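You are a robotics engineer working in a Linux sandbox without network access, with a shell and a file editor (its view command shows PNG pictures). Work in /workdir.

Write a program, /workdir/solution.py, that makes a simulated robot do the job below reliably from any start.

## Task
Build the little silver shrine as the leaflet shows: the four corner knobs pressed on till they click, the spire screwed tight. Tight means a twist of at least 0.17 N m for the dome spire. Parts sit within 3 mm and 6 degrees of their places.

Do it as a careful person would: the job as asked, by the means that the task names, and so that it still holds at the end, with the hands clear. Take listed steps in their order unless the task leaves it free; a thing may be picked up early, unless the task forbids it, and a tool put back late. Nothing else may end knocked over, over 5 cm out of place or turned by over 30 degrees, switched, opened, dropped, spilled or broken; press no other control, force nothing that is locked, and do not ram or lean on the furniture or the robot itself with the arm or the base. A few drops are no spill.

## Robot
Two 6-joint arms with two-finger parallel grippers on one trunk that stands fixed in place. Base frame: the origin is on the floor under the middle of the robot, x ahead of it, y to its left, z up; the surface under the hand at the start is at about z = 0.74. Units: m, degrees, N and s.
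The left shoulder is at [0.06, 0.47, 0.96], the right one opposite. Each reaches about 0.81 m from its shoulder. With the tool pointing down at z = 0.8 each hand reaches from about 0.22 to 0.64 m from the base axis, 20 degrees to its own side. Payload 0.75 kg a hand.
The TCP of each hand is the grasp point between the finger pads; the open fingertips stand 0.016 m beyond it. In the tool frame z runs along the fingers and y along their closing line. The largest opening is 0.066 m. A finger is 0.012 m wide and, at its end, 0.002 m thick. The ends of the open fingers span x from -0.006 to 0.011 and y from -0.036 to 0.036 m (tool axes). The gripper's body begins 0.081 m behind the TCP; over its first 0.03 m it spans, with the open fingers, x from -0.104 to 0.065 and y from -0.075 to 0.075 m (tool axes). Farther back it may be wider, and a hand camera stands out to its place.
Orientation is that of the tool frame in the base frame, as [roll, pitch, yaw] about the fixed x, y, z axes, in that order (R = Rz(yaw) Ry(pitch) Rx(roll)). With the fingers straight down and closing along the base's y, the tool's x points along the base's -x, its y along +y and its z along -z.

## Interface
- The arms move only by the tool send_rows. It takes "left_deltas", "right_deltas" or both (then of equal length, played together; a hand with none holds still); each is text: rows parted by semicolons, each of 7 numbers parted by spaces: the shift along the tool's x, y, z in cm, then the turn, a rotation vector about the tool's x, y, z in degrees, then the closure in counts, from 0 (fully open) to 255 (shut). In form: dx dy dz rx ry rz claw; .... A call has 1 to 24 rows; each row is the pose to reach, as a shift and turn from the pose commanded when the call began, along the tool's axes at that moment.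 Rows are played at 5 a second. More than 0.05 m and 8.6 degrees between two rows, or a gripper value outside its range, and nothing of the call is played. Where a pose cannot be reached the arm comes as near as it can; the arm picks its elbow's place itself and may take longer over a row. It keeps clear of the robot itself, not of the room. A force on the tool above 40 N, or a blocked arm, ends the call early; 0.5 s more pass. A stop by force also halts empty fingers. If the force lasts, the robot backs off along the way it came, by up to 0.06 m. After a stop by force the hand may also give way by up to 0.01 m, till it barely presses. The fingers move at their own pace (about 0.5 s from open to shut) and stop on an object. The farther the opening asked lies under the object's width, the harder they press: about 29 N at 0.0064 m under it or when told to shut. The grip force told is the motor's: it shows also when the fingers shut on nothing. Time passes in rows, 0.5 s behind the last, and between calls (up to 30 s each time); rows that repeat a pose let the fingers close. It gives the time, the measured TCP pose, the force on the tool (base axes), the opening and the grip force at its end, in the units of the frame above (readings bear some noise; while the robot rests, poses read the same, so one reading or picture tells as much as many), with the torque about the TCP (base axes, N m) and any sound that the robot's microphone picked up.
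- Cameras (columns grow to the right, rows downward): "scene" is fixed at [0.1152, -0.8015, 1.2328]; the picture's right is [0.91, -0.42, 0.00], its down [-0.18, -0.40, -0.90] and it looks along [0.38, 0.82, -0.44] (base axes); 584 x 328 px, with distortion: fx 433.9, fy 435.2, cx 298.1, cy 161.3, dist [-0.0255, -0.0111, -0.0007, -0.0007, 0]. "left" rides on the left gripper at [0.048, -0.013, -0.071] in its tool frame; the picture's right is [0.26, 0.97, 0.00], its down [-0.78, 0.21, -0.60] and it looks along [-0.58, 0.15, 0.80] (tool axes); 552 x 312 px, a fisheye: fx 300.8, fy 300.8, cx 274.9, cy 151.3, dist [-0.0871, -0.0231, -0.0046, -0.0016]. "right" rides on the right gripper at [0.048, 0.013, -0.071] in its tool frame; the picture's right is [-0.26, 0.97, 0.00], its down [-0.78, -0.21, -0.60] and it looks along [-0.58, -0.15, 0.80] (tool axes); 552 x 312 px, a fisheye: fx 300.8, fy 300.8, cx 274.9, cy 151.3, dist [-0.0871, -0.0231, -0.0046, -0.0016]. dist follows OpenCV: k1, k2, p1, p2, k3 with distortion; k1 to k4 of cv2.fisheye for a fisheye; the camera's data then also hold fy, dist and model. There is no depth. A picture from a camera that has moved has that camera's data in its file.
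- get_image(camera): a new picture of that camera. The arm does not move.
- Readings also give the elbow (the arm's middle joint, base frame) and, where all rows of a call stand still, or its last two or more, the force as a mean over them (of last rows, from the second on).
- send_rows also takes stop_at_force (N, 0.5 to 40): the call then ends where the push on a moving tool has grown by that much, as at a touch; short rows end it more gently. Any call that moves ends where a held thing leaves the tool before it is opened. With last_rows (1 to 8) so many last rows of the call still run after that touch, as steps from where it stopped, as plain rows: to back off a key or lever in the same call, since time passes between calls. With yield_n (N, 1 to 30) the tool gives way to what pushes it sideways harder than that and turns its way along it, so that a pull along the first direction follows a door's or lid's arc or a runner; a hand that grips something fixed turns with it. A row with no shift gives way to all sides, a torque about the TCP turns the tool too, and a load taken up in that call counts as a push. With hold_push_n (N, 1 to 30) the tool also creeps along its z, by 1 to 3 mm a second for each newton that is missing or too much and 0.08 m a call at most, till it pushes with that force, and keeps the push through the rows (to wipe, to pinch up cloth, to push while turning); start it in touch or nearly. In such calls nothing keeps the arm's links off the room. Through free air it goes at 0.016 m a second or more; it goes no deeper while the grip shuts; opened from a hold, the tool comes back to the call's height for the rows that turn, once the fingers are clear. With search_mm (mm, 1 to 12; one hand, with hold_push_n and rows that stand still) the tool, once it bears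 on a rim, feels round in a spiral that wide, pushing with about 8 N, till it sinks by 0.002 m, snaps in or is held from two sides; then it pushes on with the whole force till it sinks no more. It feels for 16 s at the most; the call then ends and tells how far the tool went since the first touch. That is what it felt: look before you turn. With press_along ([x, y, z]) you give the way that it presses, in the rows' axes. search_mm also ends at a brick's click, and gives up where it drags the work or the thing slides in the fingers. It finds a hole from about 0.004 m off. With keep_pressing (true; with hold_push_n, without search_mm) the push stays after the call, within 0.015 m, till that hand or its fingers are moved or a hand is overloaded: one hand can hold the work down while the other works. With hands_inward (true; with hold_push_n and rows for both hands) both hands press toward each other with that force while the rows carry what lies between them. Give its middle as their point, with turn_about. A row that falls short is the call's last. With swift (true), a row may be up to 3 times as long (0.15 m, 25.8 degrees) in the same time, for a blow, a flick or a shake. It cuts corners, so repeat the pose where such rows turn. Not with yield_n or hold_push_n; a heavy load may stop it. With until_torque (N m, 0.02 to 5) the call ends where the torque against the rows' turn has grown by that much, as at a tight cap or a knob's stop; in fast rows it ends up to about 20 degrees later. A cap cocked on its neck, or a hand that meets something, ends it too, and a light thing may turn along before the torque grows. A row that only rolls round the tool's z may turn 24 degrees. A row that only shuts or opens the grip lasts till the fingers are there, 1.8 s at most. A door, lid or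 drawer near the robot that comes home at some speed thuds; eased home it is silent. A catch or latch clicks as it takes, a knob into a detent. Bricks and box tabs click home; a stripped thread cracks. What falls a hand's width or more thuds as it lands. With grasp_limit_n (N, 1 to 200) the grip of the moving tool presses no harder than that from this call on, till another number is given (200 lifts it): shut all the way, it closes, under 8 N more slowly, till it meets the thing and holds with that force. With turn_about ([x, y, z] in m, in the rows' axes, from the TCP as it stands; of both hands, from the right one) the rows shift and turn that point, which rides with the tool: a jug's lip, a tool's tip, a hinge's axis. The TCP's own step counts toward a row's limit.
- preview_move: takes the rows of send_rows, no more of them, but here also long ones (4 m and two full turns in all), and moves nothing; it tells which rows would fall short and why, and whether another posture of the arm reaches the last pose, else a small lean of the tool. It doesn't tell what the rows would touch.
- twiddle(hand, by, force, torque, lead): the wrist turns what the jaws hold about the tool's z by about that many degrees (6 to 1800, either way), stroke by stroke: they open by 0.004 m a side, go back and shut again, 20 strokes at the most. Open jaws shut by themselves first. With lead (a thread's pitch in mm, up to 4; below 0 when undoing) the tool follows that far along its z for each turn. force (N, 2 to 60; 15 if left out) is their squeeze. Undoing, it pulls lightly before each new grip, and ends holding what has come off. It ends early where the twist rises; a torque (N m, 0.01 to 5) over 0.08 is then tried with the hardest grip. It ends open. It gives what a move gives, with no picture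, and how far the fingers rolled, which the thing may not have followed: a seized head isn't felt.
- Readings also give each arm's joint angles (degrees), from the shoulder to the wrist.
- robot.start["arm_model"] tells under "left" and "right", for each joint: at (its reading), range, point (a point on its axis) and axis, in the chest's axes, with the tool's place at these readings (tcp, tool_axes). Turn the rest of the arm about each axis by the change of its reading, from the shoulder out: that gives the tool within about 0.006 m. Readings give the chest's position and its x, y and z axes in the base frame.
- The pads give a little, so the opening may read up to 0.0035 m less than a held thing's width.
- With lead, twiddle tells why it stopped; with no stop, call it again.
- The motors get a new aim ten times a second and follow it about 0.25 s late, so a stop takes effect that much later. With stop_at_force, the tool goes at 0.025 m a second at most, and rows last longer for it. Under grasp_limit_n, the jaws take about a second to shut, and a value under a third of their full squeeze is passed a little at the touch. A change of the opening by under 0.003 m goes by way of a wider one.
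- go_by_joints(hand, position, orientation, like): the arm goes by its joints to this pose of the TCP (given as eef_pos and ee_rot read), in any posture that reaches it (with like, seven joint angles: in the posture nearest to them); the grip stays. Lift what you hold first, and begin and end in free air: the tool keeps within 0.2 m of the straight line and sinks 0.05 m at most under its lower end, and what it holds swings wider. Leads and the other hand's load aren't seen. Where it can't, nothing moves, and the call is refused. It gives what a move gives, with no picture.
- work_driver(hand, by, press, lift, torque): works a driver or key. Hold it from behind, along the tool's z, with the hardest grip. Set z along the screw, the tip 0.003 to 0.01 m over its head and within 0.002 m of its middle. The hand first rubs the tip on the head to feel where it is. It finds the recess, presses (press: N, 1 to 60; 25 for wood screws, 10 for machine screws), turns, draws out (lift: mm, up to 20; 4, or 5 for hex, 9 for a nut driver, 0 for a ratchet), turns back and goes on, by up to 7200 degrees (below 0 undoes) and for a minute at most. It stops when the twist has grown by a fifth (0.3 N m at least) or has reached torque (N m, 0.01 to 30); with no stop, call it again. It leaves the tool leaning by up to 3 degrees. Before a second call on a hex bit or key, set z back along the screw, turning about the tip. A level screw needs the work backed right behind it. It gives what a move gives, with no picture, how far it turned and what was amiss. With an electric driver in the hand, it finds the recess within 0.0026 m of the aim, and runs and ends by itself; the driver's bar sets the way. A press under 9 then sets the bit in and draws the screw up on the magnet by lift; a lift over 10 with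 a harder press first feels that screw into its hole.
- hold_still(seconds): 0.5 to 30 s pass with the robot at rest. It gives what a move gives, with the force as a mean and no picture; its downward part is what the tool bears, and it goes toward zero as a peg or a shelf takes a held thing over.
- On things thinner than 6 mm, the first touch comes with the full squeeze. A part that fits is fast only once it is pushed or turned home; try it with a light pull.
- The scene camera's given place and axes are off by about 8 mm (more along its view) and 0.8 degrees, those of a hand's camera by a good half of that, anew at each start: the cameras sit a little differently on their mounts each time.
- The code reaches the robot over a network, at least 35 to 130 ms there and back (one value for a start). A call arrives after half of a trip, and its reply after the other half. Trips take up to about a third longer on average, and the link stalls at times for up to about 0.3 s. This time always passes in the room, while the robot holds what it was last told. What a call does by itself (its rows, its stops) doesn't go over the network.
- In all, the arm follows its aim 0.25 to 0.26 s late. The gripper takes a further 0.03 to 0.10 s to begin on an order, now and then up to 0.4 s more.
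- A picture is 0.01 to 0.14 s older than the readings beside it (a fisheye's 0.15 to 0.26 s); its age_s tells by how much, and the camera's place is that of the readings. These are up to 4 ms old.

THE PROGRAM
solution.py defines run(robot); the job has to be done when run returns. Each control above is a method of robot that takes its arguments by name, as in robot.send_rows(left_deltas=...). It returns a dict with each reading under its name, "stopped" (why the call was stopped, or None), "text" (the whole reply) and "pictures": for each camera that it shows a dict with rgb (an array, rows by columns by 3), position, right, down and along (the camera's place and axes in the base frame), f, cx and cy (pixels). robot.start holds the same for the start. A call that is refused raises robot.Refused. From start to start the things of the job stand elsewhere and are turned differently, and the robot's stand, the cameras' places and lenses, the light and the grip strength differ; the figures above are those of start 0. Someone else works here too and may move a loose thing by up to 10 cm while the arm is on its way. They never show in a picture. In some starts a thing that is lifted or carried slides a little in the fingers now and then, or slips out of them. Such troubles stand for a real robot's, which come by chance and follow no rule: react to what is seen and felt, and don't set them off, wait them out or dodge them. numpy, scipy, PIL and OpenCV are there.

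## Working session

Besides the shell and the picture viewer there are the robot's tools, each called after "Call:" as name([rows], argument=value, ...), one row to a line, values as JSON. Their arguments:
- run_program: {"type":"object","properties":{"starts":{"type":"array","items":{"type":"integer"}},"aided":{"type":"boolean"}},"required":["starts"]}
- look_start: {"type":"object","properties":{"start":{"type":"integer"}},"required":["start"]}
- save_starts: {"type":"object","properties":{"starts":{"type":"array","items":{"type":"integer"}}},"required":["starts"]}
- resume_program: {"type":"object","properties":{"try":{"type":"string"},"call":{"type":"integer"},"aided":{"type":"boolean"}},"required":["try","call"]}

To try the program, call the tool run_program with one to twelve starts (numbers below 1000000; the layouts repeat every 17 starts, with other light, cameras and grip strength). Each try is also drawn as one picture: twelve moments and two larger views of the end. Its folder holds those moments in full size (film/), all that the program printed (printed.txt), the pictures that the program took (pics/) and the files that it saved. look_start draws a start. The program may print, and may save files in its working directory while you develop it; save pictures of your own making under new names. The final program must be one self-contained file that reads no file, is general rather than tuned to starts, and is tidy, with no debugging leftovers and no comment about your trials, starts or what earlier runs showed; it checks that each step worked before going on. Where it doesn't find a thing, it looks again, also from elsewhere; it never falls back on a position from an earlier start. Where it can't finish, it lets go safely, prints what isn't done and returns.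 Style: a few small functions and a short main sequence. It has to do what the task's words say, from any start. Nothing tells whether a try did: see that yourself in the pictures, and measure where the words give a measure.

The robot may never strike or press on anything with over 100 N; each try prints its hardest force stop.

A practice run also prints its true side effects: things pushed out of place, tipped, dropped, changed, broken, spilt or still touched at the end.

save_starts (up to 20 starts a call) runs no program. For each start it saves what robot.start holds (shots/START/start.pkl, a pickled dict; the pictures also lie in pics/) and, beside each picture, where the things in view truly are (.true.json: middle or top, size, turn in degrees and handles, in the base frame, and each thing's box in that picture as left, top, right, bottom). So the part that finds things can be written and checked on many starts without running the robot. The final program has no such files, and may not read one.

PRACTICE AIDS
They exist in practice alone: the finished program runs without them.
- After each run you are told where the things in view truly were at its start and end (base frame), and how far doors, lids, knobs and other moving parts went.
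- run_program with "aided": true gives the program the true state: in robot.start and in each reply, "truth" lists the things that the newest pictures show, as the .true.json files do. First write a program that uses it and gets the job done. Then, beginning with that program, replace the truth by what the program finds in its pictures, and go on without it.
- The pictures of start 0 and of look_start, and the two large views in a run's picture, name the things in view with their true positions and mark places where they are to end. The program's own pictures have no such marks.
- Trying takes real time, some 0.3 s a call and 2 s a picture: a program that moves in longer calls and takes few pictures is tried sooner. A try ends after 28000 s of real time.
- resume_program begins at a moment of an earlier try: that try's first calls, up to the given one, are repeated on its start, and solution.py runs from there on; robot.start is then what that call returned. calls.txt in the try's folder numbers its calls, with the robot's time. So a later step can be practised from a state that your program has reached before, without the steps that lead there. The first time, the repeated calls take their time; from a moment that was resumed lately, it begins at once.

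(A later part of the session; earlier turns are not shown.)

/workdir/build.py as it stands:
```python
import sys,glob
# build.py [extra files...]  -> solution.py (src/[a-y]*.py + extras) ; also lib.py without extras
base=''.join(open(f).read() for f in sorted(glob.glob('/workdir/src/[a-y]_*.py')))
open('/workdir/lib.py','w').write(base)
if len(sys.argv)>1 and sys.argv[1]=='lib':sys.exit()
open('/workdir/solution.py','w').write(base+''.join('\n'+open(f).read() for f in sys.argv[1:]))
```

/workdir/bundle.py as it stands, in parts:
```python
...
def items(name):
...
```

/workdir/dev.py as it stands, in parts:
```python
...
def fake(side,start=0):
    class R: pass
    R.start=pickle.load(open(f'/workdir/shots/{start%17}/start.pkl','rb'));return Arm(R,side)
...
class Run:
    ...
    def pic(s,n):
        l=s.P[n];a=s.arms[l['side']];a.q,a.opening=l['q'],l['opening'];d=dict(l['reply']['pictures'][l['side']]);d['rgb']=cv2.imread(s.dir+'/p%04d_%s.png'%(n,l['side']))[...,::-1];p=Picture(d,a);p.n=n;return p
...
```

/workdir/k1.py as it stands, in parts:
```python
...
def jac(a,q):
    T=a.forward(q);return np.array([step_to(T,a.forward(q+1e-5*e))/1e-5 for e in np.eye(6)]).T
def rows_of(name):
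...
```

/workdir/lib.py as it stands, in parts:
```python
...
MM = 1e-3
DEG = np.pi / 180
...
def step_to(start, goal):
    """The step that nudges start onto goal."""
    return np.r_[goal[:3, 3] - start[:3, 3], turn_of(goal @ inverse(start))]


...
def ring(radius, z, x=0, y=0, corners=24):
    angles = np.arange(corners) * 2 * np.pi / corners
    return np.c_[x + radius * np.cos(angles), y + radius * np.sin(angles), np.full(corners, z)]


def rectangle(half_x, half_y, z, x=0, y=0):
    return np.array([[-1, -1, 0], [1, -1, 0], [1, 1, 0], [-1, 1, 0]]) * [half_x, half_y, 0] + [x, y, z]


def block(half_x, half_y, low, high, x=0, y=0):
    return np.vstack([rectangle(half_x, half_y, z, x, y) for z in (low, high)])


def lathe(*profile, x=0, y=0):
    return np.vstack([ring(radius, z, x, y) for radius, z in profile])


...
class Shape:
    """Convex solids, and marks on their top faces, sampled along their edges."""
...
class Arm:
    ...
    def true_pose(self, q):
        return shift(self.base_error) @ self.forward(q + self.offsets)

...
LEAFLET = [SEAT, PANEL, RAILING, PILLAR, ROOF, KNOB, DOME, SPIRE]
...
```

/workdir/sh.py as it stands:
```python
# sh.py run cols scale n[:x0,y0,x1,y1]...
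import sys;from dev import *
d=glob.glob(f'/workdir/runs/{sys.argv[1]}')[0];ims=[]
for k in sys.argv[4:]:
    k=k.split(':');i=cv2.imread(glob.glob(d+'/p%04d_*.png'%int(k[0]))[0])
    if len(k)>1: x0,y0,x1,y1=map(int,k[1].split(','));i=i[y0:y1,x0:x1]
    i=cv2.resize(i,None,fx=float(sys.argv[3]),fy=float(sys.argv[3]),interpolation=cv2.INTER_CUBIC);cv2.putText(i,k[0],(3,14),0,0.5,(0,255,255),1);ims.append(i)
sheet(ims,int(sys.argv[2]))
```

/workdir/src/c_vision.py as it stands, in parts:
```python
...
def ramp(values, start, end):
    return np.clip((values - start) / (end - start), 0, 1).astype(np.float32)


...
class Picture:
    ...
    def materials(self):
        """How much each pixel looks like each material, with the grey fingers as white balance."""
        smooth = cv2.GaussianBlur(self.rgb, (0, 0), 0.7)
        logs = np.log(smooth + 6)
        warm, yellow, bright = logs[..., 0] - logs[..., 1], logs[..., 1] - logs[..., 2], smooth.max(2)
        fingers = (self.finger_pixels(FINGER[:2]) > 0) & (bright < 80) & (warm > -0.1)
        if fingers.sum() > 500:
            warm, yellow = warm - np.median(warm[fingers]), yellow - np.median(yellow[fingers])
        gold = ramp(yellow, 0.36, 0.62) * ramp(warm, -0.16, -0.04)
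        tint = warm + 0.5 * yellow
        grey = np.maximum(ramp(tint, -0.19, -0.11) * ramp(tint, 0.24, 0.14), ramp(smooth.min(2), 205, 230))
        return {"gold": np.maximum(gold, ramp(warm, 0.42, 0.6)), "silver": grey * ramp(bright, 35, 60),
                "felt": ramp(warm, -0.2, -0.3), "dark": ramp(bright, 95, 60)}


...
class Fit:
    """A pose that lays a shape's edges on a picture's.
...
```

```bash
cd /workdir; cat > k10.py <<'E'
from k1 import *
D=sum(([d for d in rows_of('009_start%d'%s) if d['h']=='right'] for s in(5,8,9,10,11)),[])
for j in(0,3,4,5):
    print('joint',j);out=[]
    for p,d in zip(D,D[1:]):
        if abs(d['daim'][1])<.02*DEG and .02*DEG<abs(d['daim'][j])<1.2*DEG and d['nr']<=3:
            s=np.sign(d['daim'][j]);out.append(np.array([s*(-(p['lag'][j])),s*d['daim'][j],s*d['dq'][j],-s*d['lag'][j],s*p['dq'][j],s*DEG,d['n']*DEG])/DEG)
    out=np.array(out)
    if len(out)<5:continue
    print(len(out),'moved: lag after pct',np.percentile(out[out[:,2]>.05,3],[5,25,50,75,95]),'stuck: lag',np.percentile(out[out[:,2]<.03,3],[5,25,50,75,95]) if (out[:,2]<.03).any() else '')
    if j==4:
        print('lagbefore daim dq lagafter prevdq sign n');print(out[20:60])
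E
OMP_NUM_THREADS=1 python3 k10.py
```

```text
joint 0
5 moved: lag after pct [0.01 0.01 0.01 0.01 0.01] stuck: lag [0.05 0.07 0.12 0.17 0.18]
joint 3
196 moved: lag after pct [-0.13  0.01  0.12  0.25  0.45] stuck: lag [0.24 0.3  0.35 0.44 0.54]
joint 4
255 moved: lag after pct [-0.1   0.08  0.22  0.35  0.55] stuck: lag [0.33 0.38 0.42 0.51 0.6 ]
lagbefore daim dq lagafter prevdq sign n
[[  0.1    0.29  -0.1    0.49   2.98  -1.   171.  ]
 [  0.49   0.28   0.4    0.37  -0.1   -1.   172.  ]
 [  0.78   0.52   0.91   0.4    4.88  -1.   188.  ]
 [  0.4    0.25   0.57   0.08   0.91  -1.   189.  ]
 [  0.08   0.51   0.09   0.49   0.57  -1.   190.  ]
 [  0.23   0.68   0.79   0.12   5.2   -1.   214.  ]
 [  0.12   0.56   0.58   0.1    0.79  -1.   215.  ]
 [ -0.38   1.04   0.44   0.22  -2.57   1.   224.  ]
 [ -0.22   0.75   0.6   -0.08  -0.44  -1.   225.  ]
 [ -0.08   0.52   0.28   0.16   0.6   -1.   226.  ]
 [  0.13   0.25   0.28   0.09   0.03  -1.   229.  ]
 [  0.09   0.36   0.04   0.41   3.98  -1.   243.  ]
 [  0.41   0.24   0.39   0.26   0.04  -1.   244.  ]
 [ -0.25   0.64   0.26   0.13   0.07  -1.   255.  ]
 [  0.52   0.24   0.24   0.52   0.97   1.   292.  ]
 [ -0.52   1.13   0.43   0.17  -0.24  -1.   293.  ]
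 [  0.15   0.36   0.07   0.43  -0.37   1.   306.  ]
 [  0.43   0.24   0.57   0.09   0.01   1.   309.  ]
 [ -0.09   0.54   0.45   0.    -0.57  -1.   310.  ]
 [ -0.     0.58   0.3    0.27  -0.45   1.   311.  ]
 [  0.44   0.19   0.3    0.33   0.62   1.   328.  ]
 [  0.11   0.4    0.14   0.37  -3.43   1.   338.  ]
 [ -0.44   0.86   0.68  -0.26   0.06  -1.   343.  ]
 [  0.19   0.57   0.27   0.5    4.89  -1.   356.  ]
 [  0.5    0.39   0.51   0.37   0.27  -1.   357.  ]
 [ -0.37   0.75   0.38   0.    -0.51   1.   358.  ]
 [ -0.08   0.45   0.31   0.06  -2.07   1.   367.  ]
 [ -0.06   0.47   0.45  -0.04  -0.31  -1.   368.  ]
 [ -0.04   0.44   0.34   0.06   0.45  -1.   369.  ]
 [ -0.01   0.44   0.46  -0.04  -0.04   1.   372.  ]
 [  0.04   0.42   0.24   0.21  -0.46  -1.   373.  ]
 [  0.03   0.22   0.1    0.16  -0.03   1.   390.  ]
 [ -0.31   1.13   0.5    0.32   3.37  -1.   396.  ]
 [ -0.32   1.19   0.9   -0.03  -0.5    1.   397.  ]
 [ -0.14   0.6    0.24   0.22  -3.52   1.   405.  ]
 [ -0.22   0.6    0.39  -0.01  -0.24  -1.   406.  ]
 [  0.3    0.18   0.2    0.28  -3.38   1.   428.  ]
 [ -0.28   0.75   0.31   0.16  -0.2   -1.   429.  ]
 [  0.27   0.18   0.32   0.13   0.06  -1.   441.  ]
 [ -0.13   0.5    0.5   -0.14  -0.32   1.   442.  ]]
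joint 5
195 moved: lag after pct [-0.25  0.01  0.16  0.28  0.41] stuck: lag [0.27 0.35 0.41 0.45 0.55]
```

```bash
cd /workdir; grep -h -A3 "twiddle" runs/009_start9/dev.txt | cut -c1-520 | head -24; grep -h "snap\|pop\b" runs/009_start9/dev.txt | cut -c1-250 | head -8; python3 - <<'E'
import pickle
L=pickle.load(open('runs/009_start9/log.pkl','rb'))
for l in L:
    if 'snap' in l['reply'].get('text',''): print({k:v for k,v in l['reply'].items() if not k.startswith(('left','right','truth','chest'))});break
import collections,re,glob
C=collections.Counter()
for f in glob.glob('runs/009*/log.pkl'):
    for l in pickle.load(open(f,'rb')):
        if l['call'] in('tag','start','get_image'):continue
        for t in l['reply']['text'].split('\n'):
            if t and not t.startswith(('left_','right_','chest','time_s','left j','right j','truth')):C[re.sub(r'-?[\d.]+','#',t)[:170]]+=1
for k,v in C.most_common():print(v,k)
E
```

```text
[469]    #469 twiddle it has come off its thread and is still held ['heard: pop, pop, pop', 'fingers rolled: 79.0', 'strokes: 2', 'stopped: it has come off its thread and is still held']
[469]   twiddle [ 3.96  2.22 -3.9 ] [-3.6 -4.   1.3] it has come off its thread and is still held ['heard: pop, pop, pop', 'fingers rolled: 79.0', 'strokes: 2', 'stopped: it has come off its thread and is still held']
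[470]   truth ([0.444, -0.09, 0.963], 107.0, 1, [0.938, 0.989]) ([0.441, -0.087, 0.771], -169.0, 0, [0.752, 0.79])
[475]   end truth ([0.444, -0.094, 0.963], 104.0, 0, [0.938, 0.988]) wanted [0.4486, -0.0929, 0.9614]
[476] done t 716.6
[328]    #328 send_rows None ['heard: snap']
[328]   pressed [ 6.01  4.02 -0.91] [ 6.7  4.1 25.2] ['heard: snap']
[355]    #355 send_rows None ['heard: snap']
[355]   pressed [ 3.13  2.47 -4.31] [ 2.3  2.  25.9] ['heard: snap']
[357]    #357 send_rows None ['heard: pop']
[384]    #384 send_rows None ['heard: snap']
[384]   pressed [ 5.09  6.37 -1.56] [ 7.1  6.1 24. ] ['heard: snap']
[412]    #412 send_rows None ['heard: snap']
{'stopped': None, 'text': "time_s: 486.9\nleft_eef_pos: [0.2638, 0.4096, 1.065]\nleft_ee_rot: [-175.8, 2.0, -177.7]\nleft_contact_force: [1.4, 0.0, -0.9]\nleft_mean force: [0.66, -0.19, 0.06]\nleft_wrist_torque: [0.0, 0.0, -0.01]\nleft_gripper_width: 0.0581\nleft_grasp_force: 0.0\nleft_joint angles: [13.2, -29.9, 0.0, 117.2, 3.5, 89.7, 15.5]\nleft_elbow: [-0.0323, 0.49, 1.2531]\nright_eef_pos: [0.5027, -0.1221, 0.9016]\nright_ee_rot: [179.8, 9.5, -106.9]\nright_contact_force: [6.7, 4.1, 25.2]\nright_mean force: [6.85, 3.86, 20.1]\nright_wrist_torque: [-0.27, 0.2, 0.05]\nright_gripper_width: 0.0141\nright_grasp_force: 32.3\nright_joint angles: [36.1, 40.8, 0.0, 58.8, 6.1, 73.1, -38.5]\nright_elbow: [0.2544, -0.3279, 1.1458]\nright joints allow a turn about the tool's z of: [210.0, -130.0]\nchest position: [-0.0005, 0.0001, 0.9601]\nchest axes: [[1.0, 0.0, 0.0004], [0.0, 1.0, 0.0], [-0.0004, 0.0, 1.0]]\nheard: snap", 'time_s': 486.9, 'heard': 'snap', 'pictures': {}}
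832 stops so far: #, the hardest at # N
18 right hand out of reach, approached as far as the arm can: row # (row #: the arm would meet the robot's body; short by # m and # degrees)
14 heard: snap
13 fingers rolled: #
13 strokes: #
11 heard: pop
10 stopped in row # (right hand): the force on the tool passed its limit at # N (the readings are from after the stop); the commanded pose is now the measured one
5 the right tool went since the first touch: [#, #, #]
5 stopped: the grip shut on nothing
4 heard: thud
3 stopped in row # (right hand): it sank and bears again, or is held from two sides; the commanded pose is now the measured one
2 stopped: the twist at the wrist rose to the torque asked for
1 stopped in row # (right hand): the held thing left the tool; the commanded pose is now the measured one
1 right hand out of reach, approached as far as the arm can: row # (row #: joint # at its end (# is at the shoulder); short by # m and # degrees)
1 heard: pop, pop, pop
1 stopped: it has come off its thread and is still held
```

```bash
cd /workdir; cat > k11.py <<'E'
from k1 import *
A=fake('right')
for s in(5,7,8,9,10,11,13,16):
    D=[d for d in rows_of('009_start%d'%s) if d['h']=='right'];res={1:[],-1:[]};pairs=[];r2={1:[],-1:[]}
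    for d in D:
        lev=-jac(A,d['q'])[2];sag=.35+3.4*(lev[1]-lev[2])+1.5*lev[2];w=np.sign(d['dq'][1]);d['res']=None
        if abs(d['dq'][1])>.3*DEG and w==np.sign(d['daim'][1]) and d['nr'] in range(2,8) and abs(d['W'][2])<7:
            d['res']=(w,d['lag'][1]/DEG-sag*(1-.82*w));res[w].append(d['res'][1])
        if abs(d['dq'][2])>.3*DEG and np.sign(d['dq'][2])==np.sign(d['daim'][2]) and d['nr'] in range(2,8) and abs(d['W'][2])<7:r2[np.sign(d['dq'][2])].append(d['lag'][2]/DEG)
    pairs=np.array([(p['res'][1],d['res'][1]) for p,d in zip(D,D[1:]) if p['res'] and d['res'] and p['res'][0]==d['res'][0]==1])
    f=lambda v:np.percentile(v,[15,50,85])
    print(s,'down',f(res[1]),'up',f(res[-1]),'diff',f(pairs[:,1]-pairs[:,0]),'j2+',f(r2[1]),'j2-',f(r2[-1]))
E
OMP_NUM_THREADS=1 python3 k11.py; grep -n "held\|==" runs/009_start9/dev.txt | sed -n 4,12p | cut -c1-60;  python3 sh.py 009_start9 2 2 92:120,0,420,230 123:120,0,420,230 125:120,0,420,230 115:120,0,420,230
```

```text
5 down [-0.15 -0.01  0.19] up [-0.24 -0.06  0.08] diff [-0.04  0.16  0.51] j2+ [-0.17  0.08  0.4 ] j2- [0.5  0.72 1.  ]
7 down [-0.14  0.01  0.13] up [-0.15 -0.04  0.12] diff [-0.09 -0.05  0.04] j2+ [-0.09  0.02  0.13] j2- [0.42 0.63 0.76]
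8 down [-0.16 -0.02  0.07] up [-0.15  0.05  0.18] diff [-0.03  0.06  0.08] j2+ [-0.06  0.1   0.28] j2- [0.5  0.72 0.95]
9 down [-0.2  -0.05  0.19] up [-0.11  0.02  0.19] diff [-0.02  0.05  0.19] j2+ [-0.3  -0.08  0.18] j2- [0.44 0.71 1.01]
10 down [-0.16 -0.03  0.13] up [-0.13  0.    0.14] diff [-0.12 -0.01  0.07] j2+ [-0.3  -0.1   0.07] j2- [0.57 0.74 0.9 ]
11 down [-0.17 -0.02  0.2 ] up [-0.36 -0.18 -0.01] diff [-0.05 -0.    0.22] j2+ [-0.23  0.02  0.19] j2- [0.47 0.69 0.99]
13 down [-0.19  0.01  0.14] up [-0.23 -0.04  0.12] diff [-0.11  0.08  0.28] j2+ [-0.29 -0.09  0.11] j2- [0.47 0.78 1.04]
16 down [-0.2  -0.02  0.16] up [0.03 0.11 0.2 ] diff [-0.16 -0.02  0.18] j2+ [-0.11  0.08  0.33] j2- [0.47 0.78 0.96]
35:[80] == arched panel cost 0.2 lean 0 width 4 t 136.7
39:[92]   held 0.73 0.44 [-1.5   1.97 -0.19 -1.43 -0.76 -0.3
40:[94]   held 0.38 0.44 [ 0.02 -0.04 -0.06  0.04  0.15  0.0
47:[105]    #105 send_rows stopped in row 2 (right hand): it
54:[113] == side railing cost 3.2 lean 0 width 4 t 183.2
58:[122]   held 0.75 0.40 [ 0.62 -0.21 -0.89 -0.49 -0.08  0.
59:[124]   held 0.31 0.40 [ 0.1  -0.09 -0.06 -0.03 -0.01  0.
71:[140] == pillar cost 0.0 lean 0 width 16 t 218.2
75:[151]   held 0.67 0.49 [ 0.16 -0.13 -1.7  -0.1   0.24  0.Traceback (most recent call last):
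  File "/workdir/sh.py", line 5, in <module>
    k=k.split(':');i=cv2.imread(glob.glob(d+'/p%04d_*.png'%int(k[0]))[0])
                                ~~~~~~~~~~~~~~~~~~~~~~~~~~~~~~~~~~~~~^^^
IndexError: list index out of range
```

```bash
cd /workdir; python3 sh.py 009_start9 2 2.2 92:120,0,420,230 122:120,0,420,230 115:120,0,420,230 151:120,0,420,230
```

```text
(no output)
```

View /workdir/v/a.png

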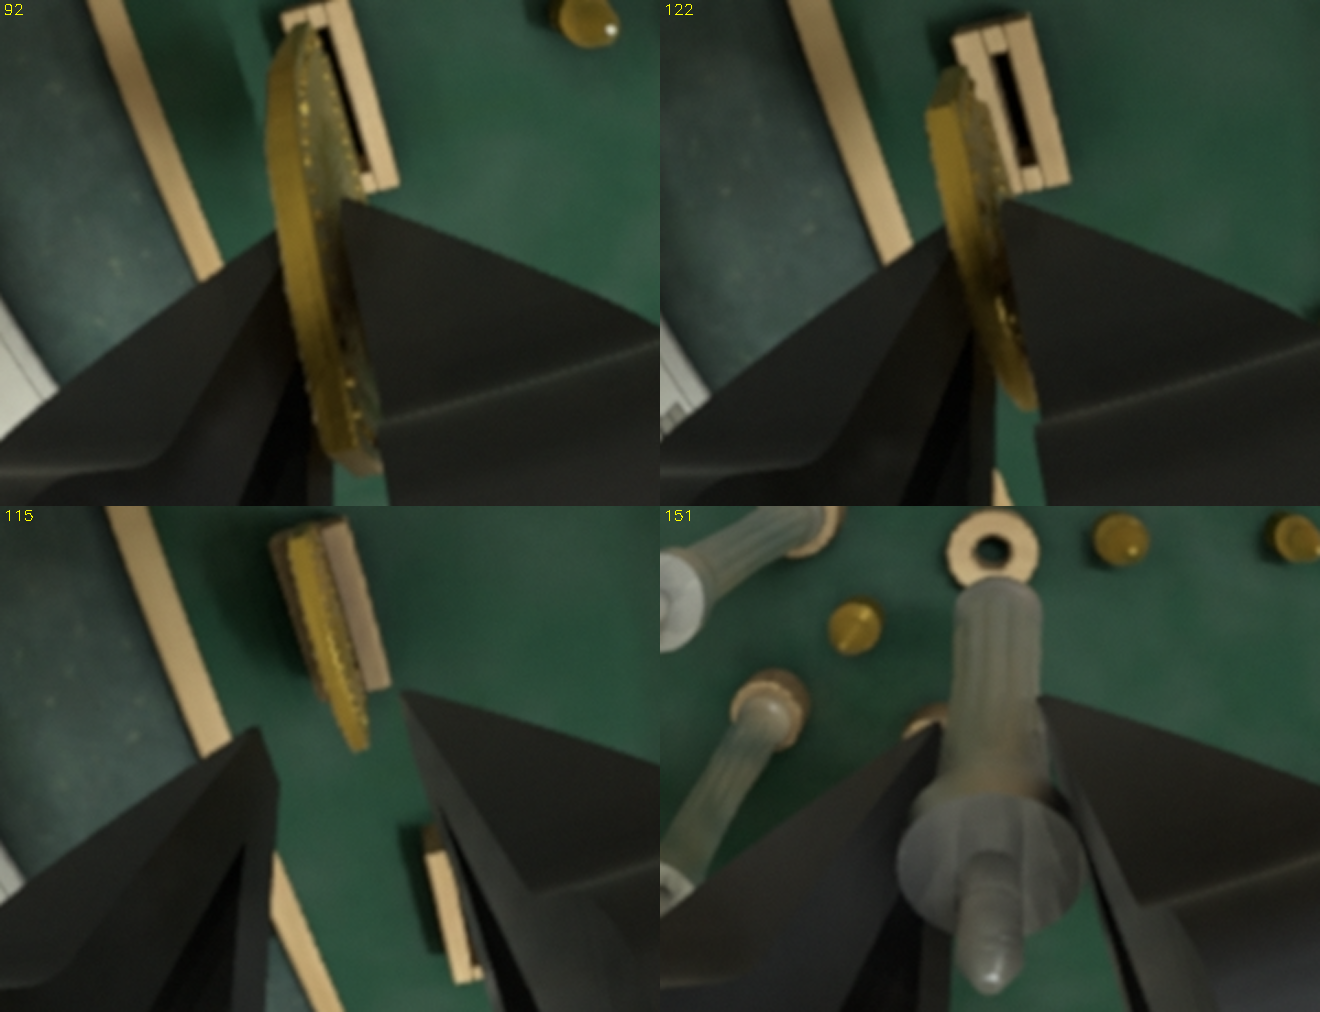

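```bash
cd /workdir; python3 - <<'E'
s=open('/workdir/src/c_vision.py').read()
s=s.replace('''"felt": ramp(warm, -0.2, -0.3), "dark"''','''"wood": ramp(tint, 0.05, 0.2) * (1 - gold), "felt": ramp(warm, -0.2, -0.3), "dark"''')
open('/workdir/src/c_vision.py','w').write(s)
E
python3 build.py lib; cat > m_holder.py <<'E'
from dev import *
U6=np.array([MM]*3+[DEG]*3)
V={'side railing':[],'pillar':[],'arched panel':[]}
for s in(5,7,8,9,10,11,13,16):
    r=Run('009_start%d'%s);T=[l for l in r.L if l['call']=='tag']
    for a,b in zip(T,T[1:]):
        if a['name']=='seen' and b['name']=='held' and a['kind'] in V and len(V[a['kind']])<8:
            p=r.pic(b['pic']);k=[k for k in LEAFLET if k.name==a['kind']][0];V[a['kind']].append((p,a['pose'],[(k.shape,p.arm.true_pose(p.q)@b['pose'])]))
def mk(kind,v):
    if kind=='pillar':return Shape('wood',[lathe((v[0],0),(v[0],13))],[ring(v[1],13),ring(v[0],13)],spacing=1)
    return Shape('wood',[block(v[0],v[1],0,13)],[rectangle(v[2],v[3],13),rectangle(v[0],v[1],13)],spacing=1)
for kind,v in(('side railing',[20,9,13.8,2.45]),('pillar',[13,6]),('arched panel',[27,9,20.8,2.45])):
    v=np.array(v,float)
    def sc(v):
        S=mk(kind,v);return [Fit(p,S,T,np.array([3,3,.5,.3,.3,2])*U6,reach=8,screens=x) for p,T,x in V[kind]]
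    for st in(1,.5):
        for j in range(len(v)):
            c=[(np.mean([f.score for f in sc(v+d*st*np.eye(len(v))[j])]),d) for d in(-2,-1,0,1,2)];v[j]+=st*max(c)[1]
    F=sc(v);print(kind,v,np.array([f.score for f in F]),np.array([f.seen for f in F]));print(np.array([step_to(T,f.pose)/U6 for f,(p,T,x) in zip(F,V[kind])])[:,[0,1,2,5]].T)
E
OMP_NUM_THREADS=1 python3 m_holder.py
```

```text
side railing [20.    8.5  13.8   2.45] [0.94 0.78 0.97 0.87 0.98 0.97 0.89 0.98] [0.66 0.82 0.9  0.44 0.75 0.26 0.74 0.75]
[[ 0.26 -0.22 -0.88  0.17 -0.43 -0.26 -0.73 -0.57]
 [-0.09  0.12  0.05 -0.09  0.08 -0.39 -0.37 -1.95]
 [-0.2  -0.15 -0.11 -0.01 -0.22 -0.02  0.01 -0.07]
 [-0.06  0.07  0.13  0.49  0.18  0.53 -0.45 -0.96]]
pillar [13.   5.5] [0.2  0.31 0.29 0.15 0.99 0.97 0.99 0.84] [0.75 0.42 0.72 0.74 0.6  0.72 0.71 0.6 ]
[[ 5.63 -4.98 -0.75  5.55 -0.13 -0.97 -0.57 -0.42]
 [-4.43 -6.66 -7.78 -4.54  0.37  0.28 -0.03  0.21]
 [ 0.02 -0.04 -0.03  0.03  0.05  0.07  0.03  0.05]
 [ 0.04 -0.04 -0.03  0.02  0.03  0.03  0.03  0.01]]
arched panel [27.    8.5  21.3   2.45] [0.97 0.95 0.99 0.97 0.92 0.89 0.91 0.99] [0.4  0.8  0.44 0.48 0.6  0.73 0.73 0.36]
[[ 0.52  0.12  0.89  0.15  0.61  0.19  0.19 -0.47]
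 [ 0.49 -0.51  0.46  2.5   0.15 -0.42 -0.61 -0.74]
 [-0.07 -0.09 -0.04  0.13 -0.07 -0.04 -0.17  0.04]
 [-0.36 -0.01 -0.21  1.11 -0.27 -0.32 -0.24 -1.27]]
```

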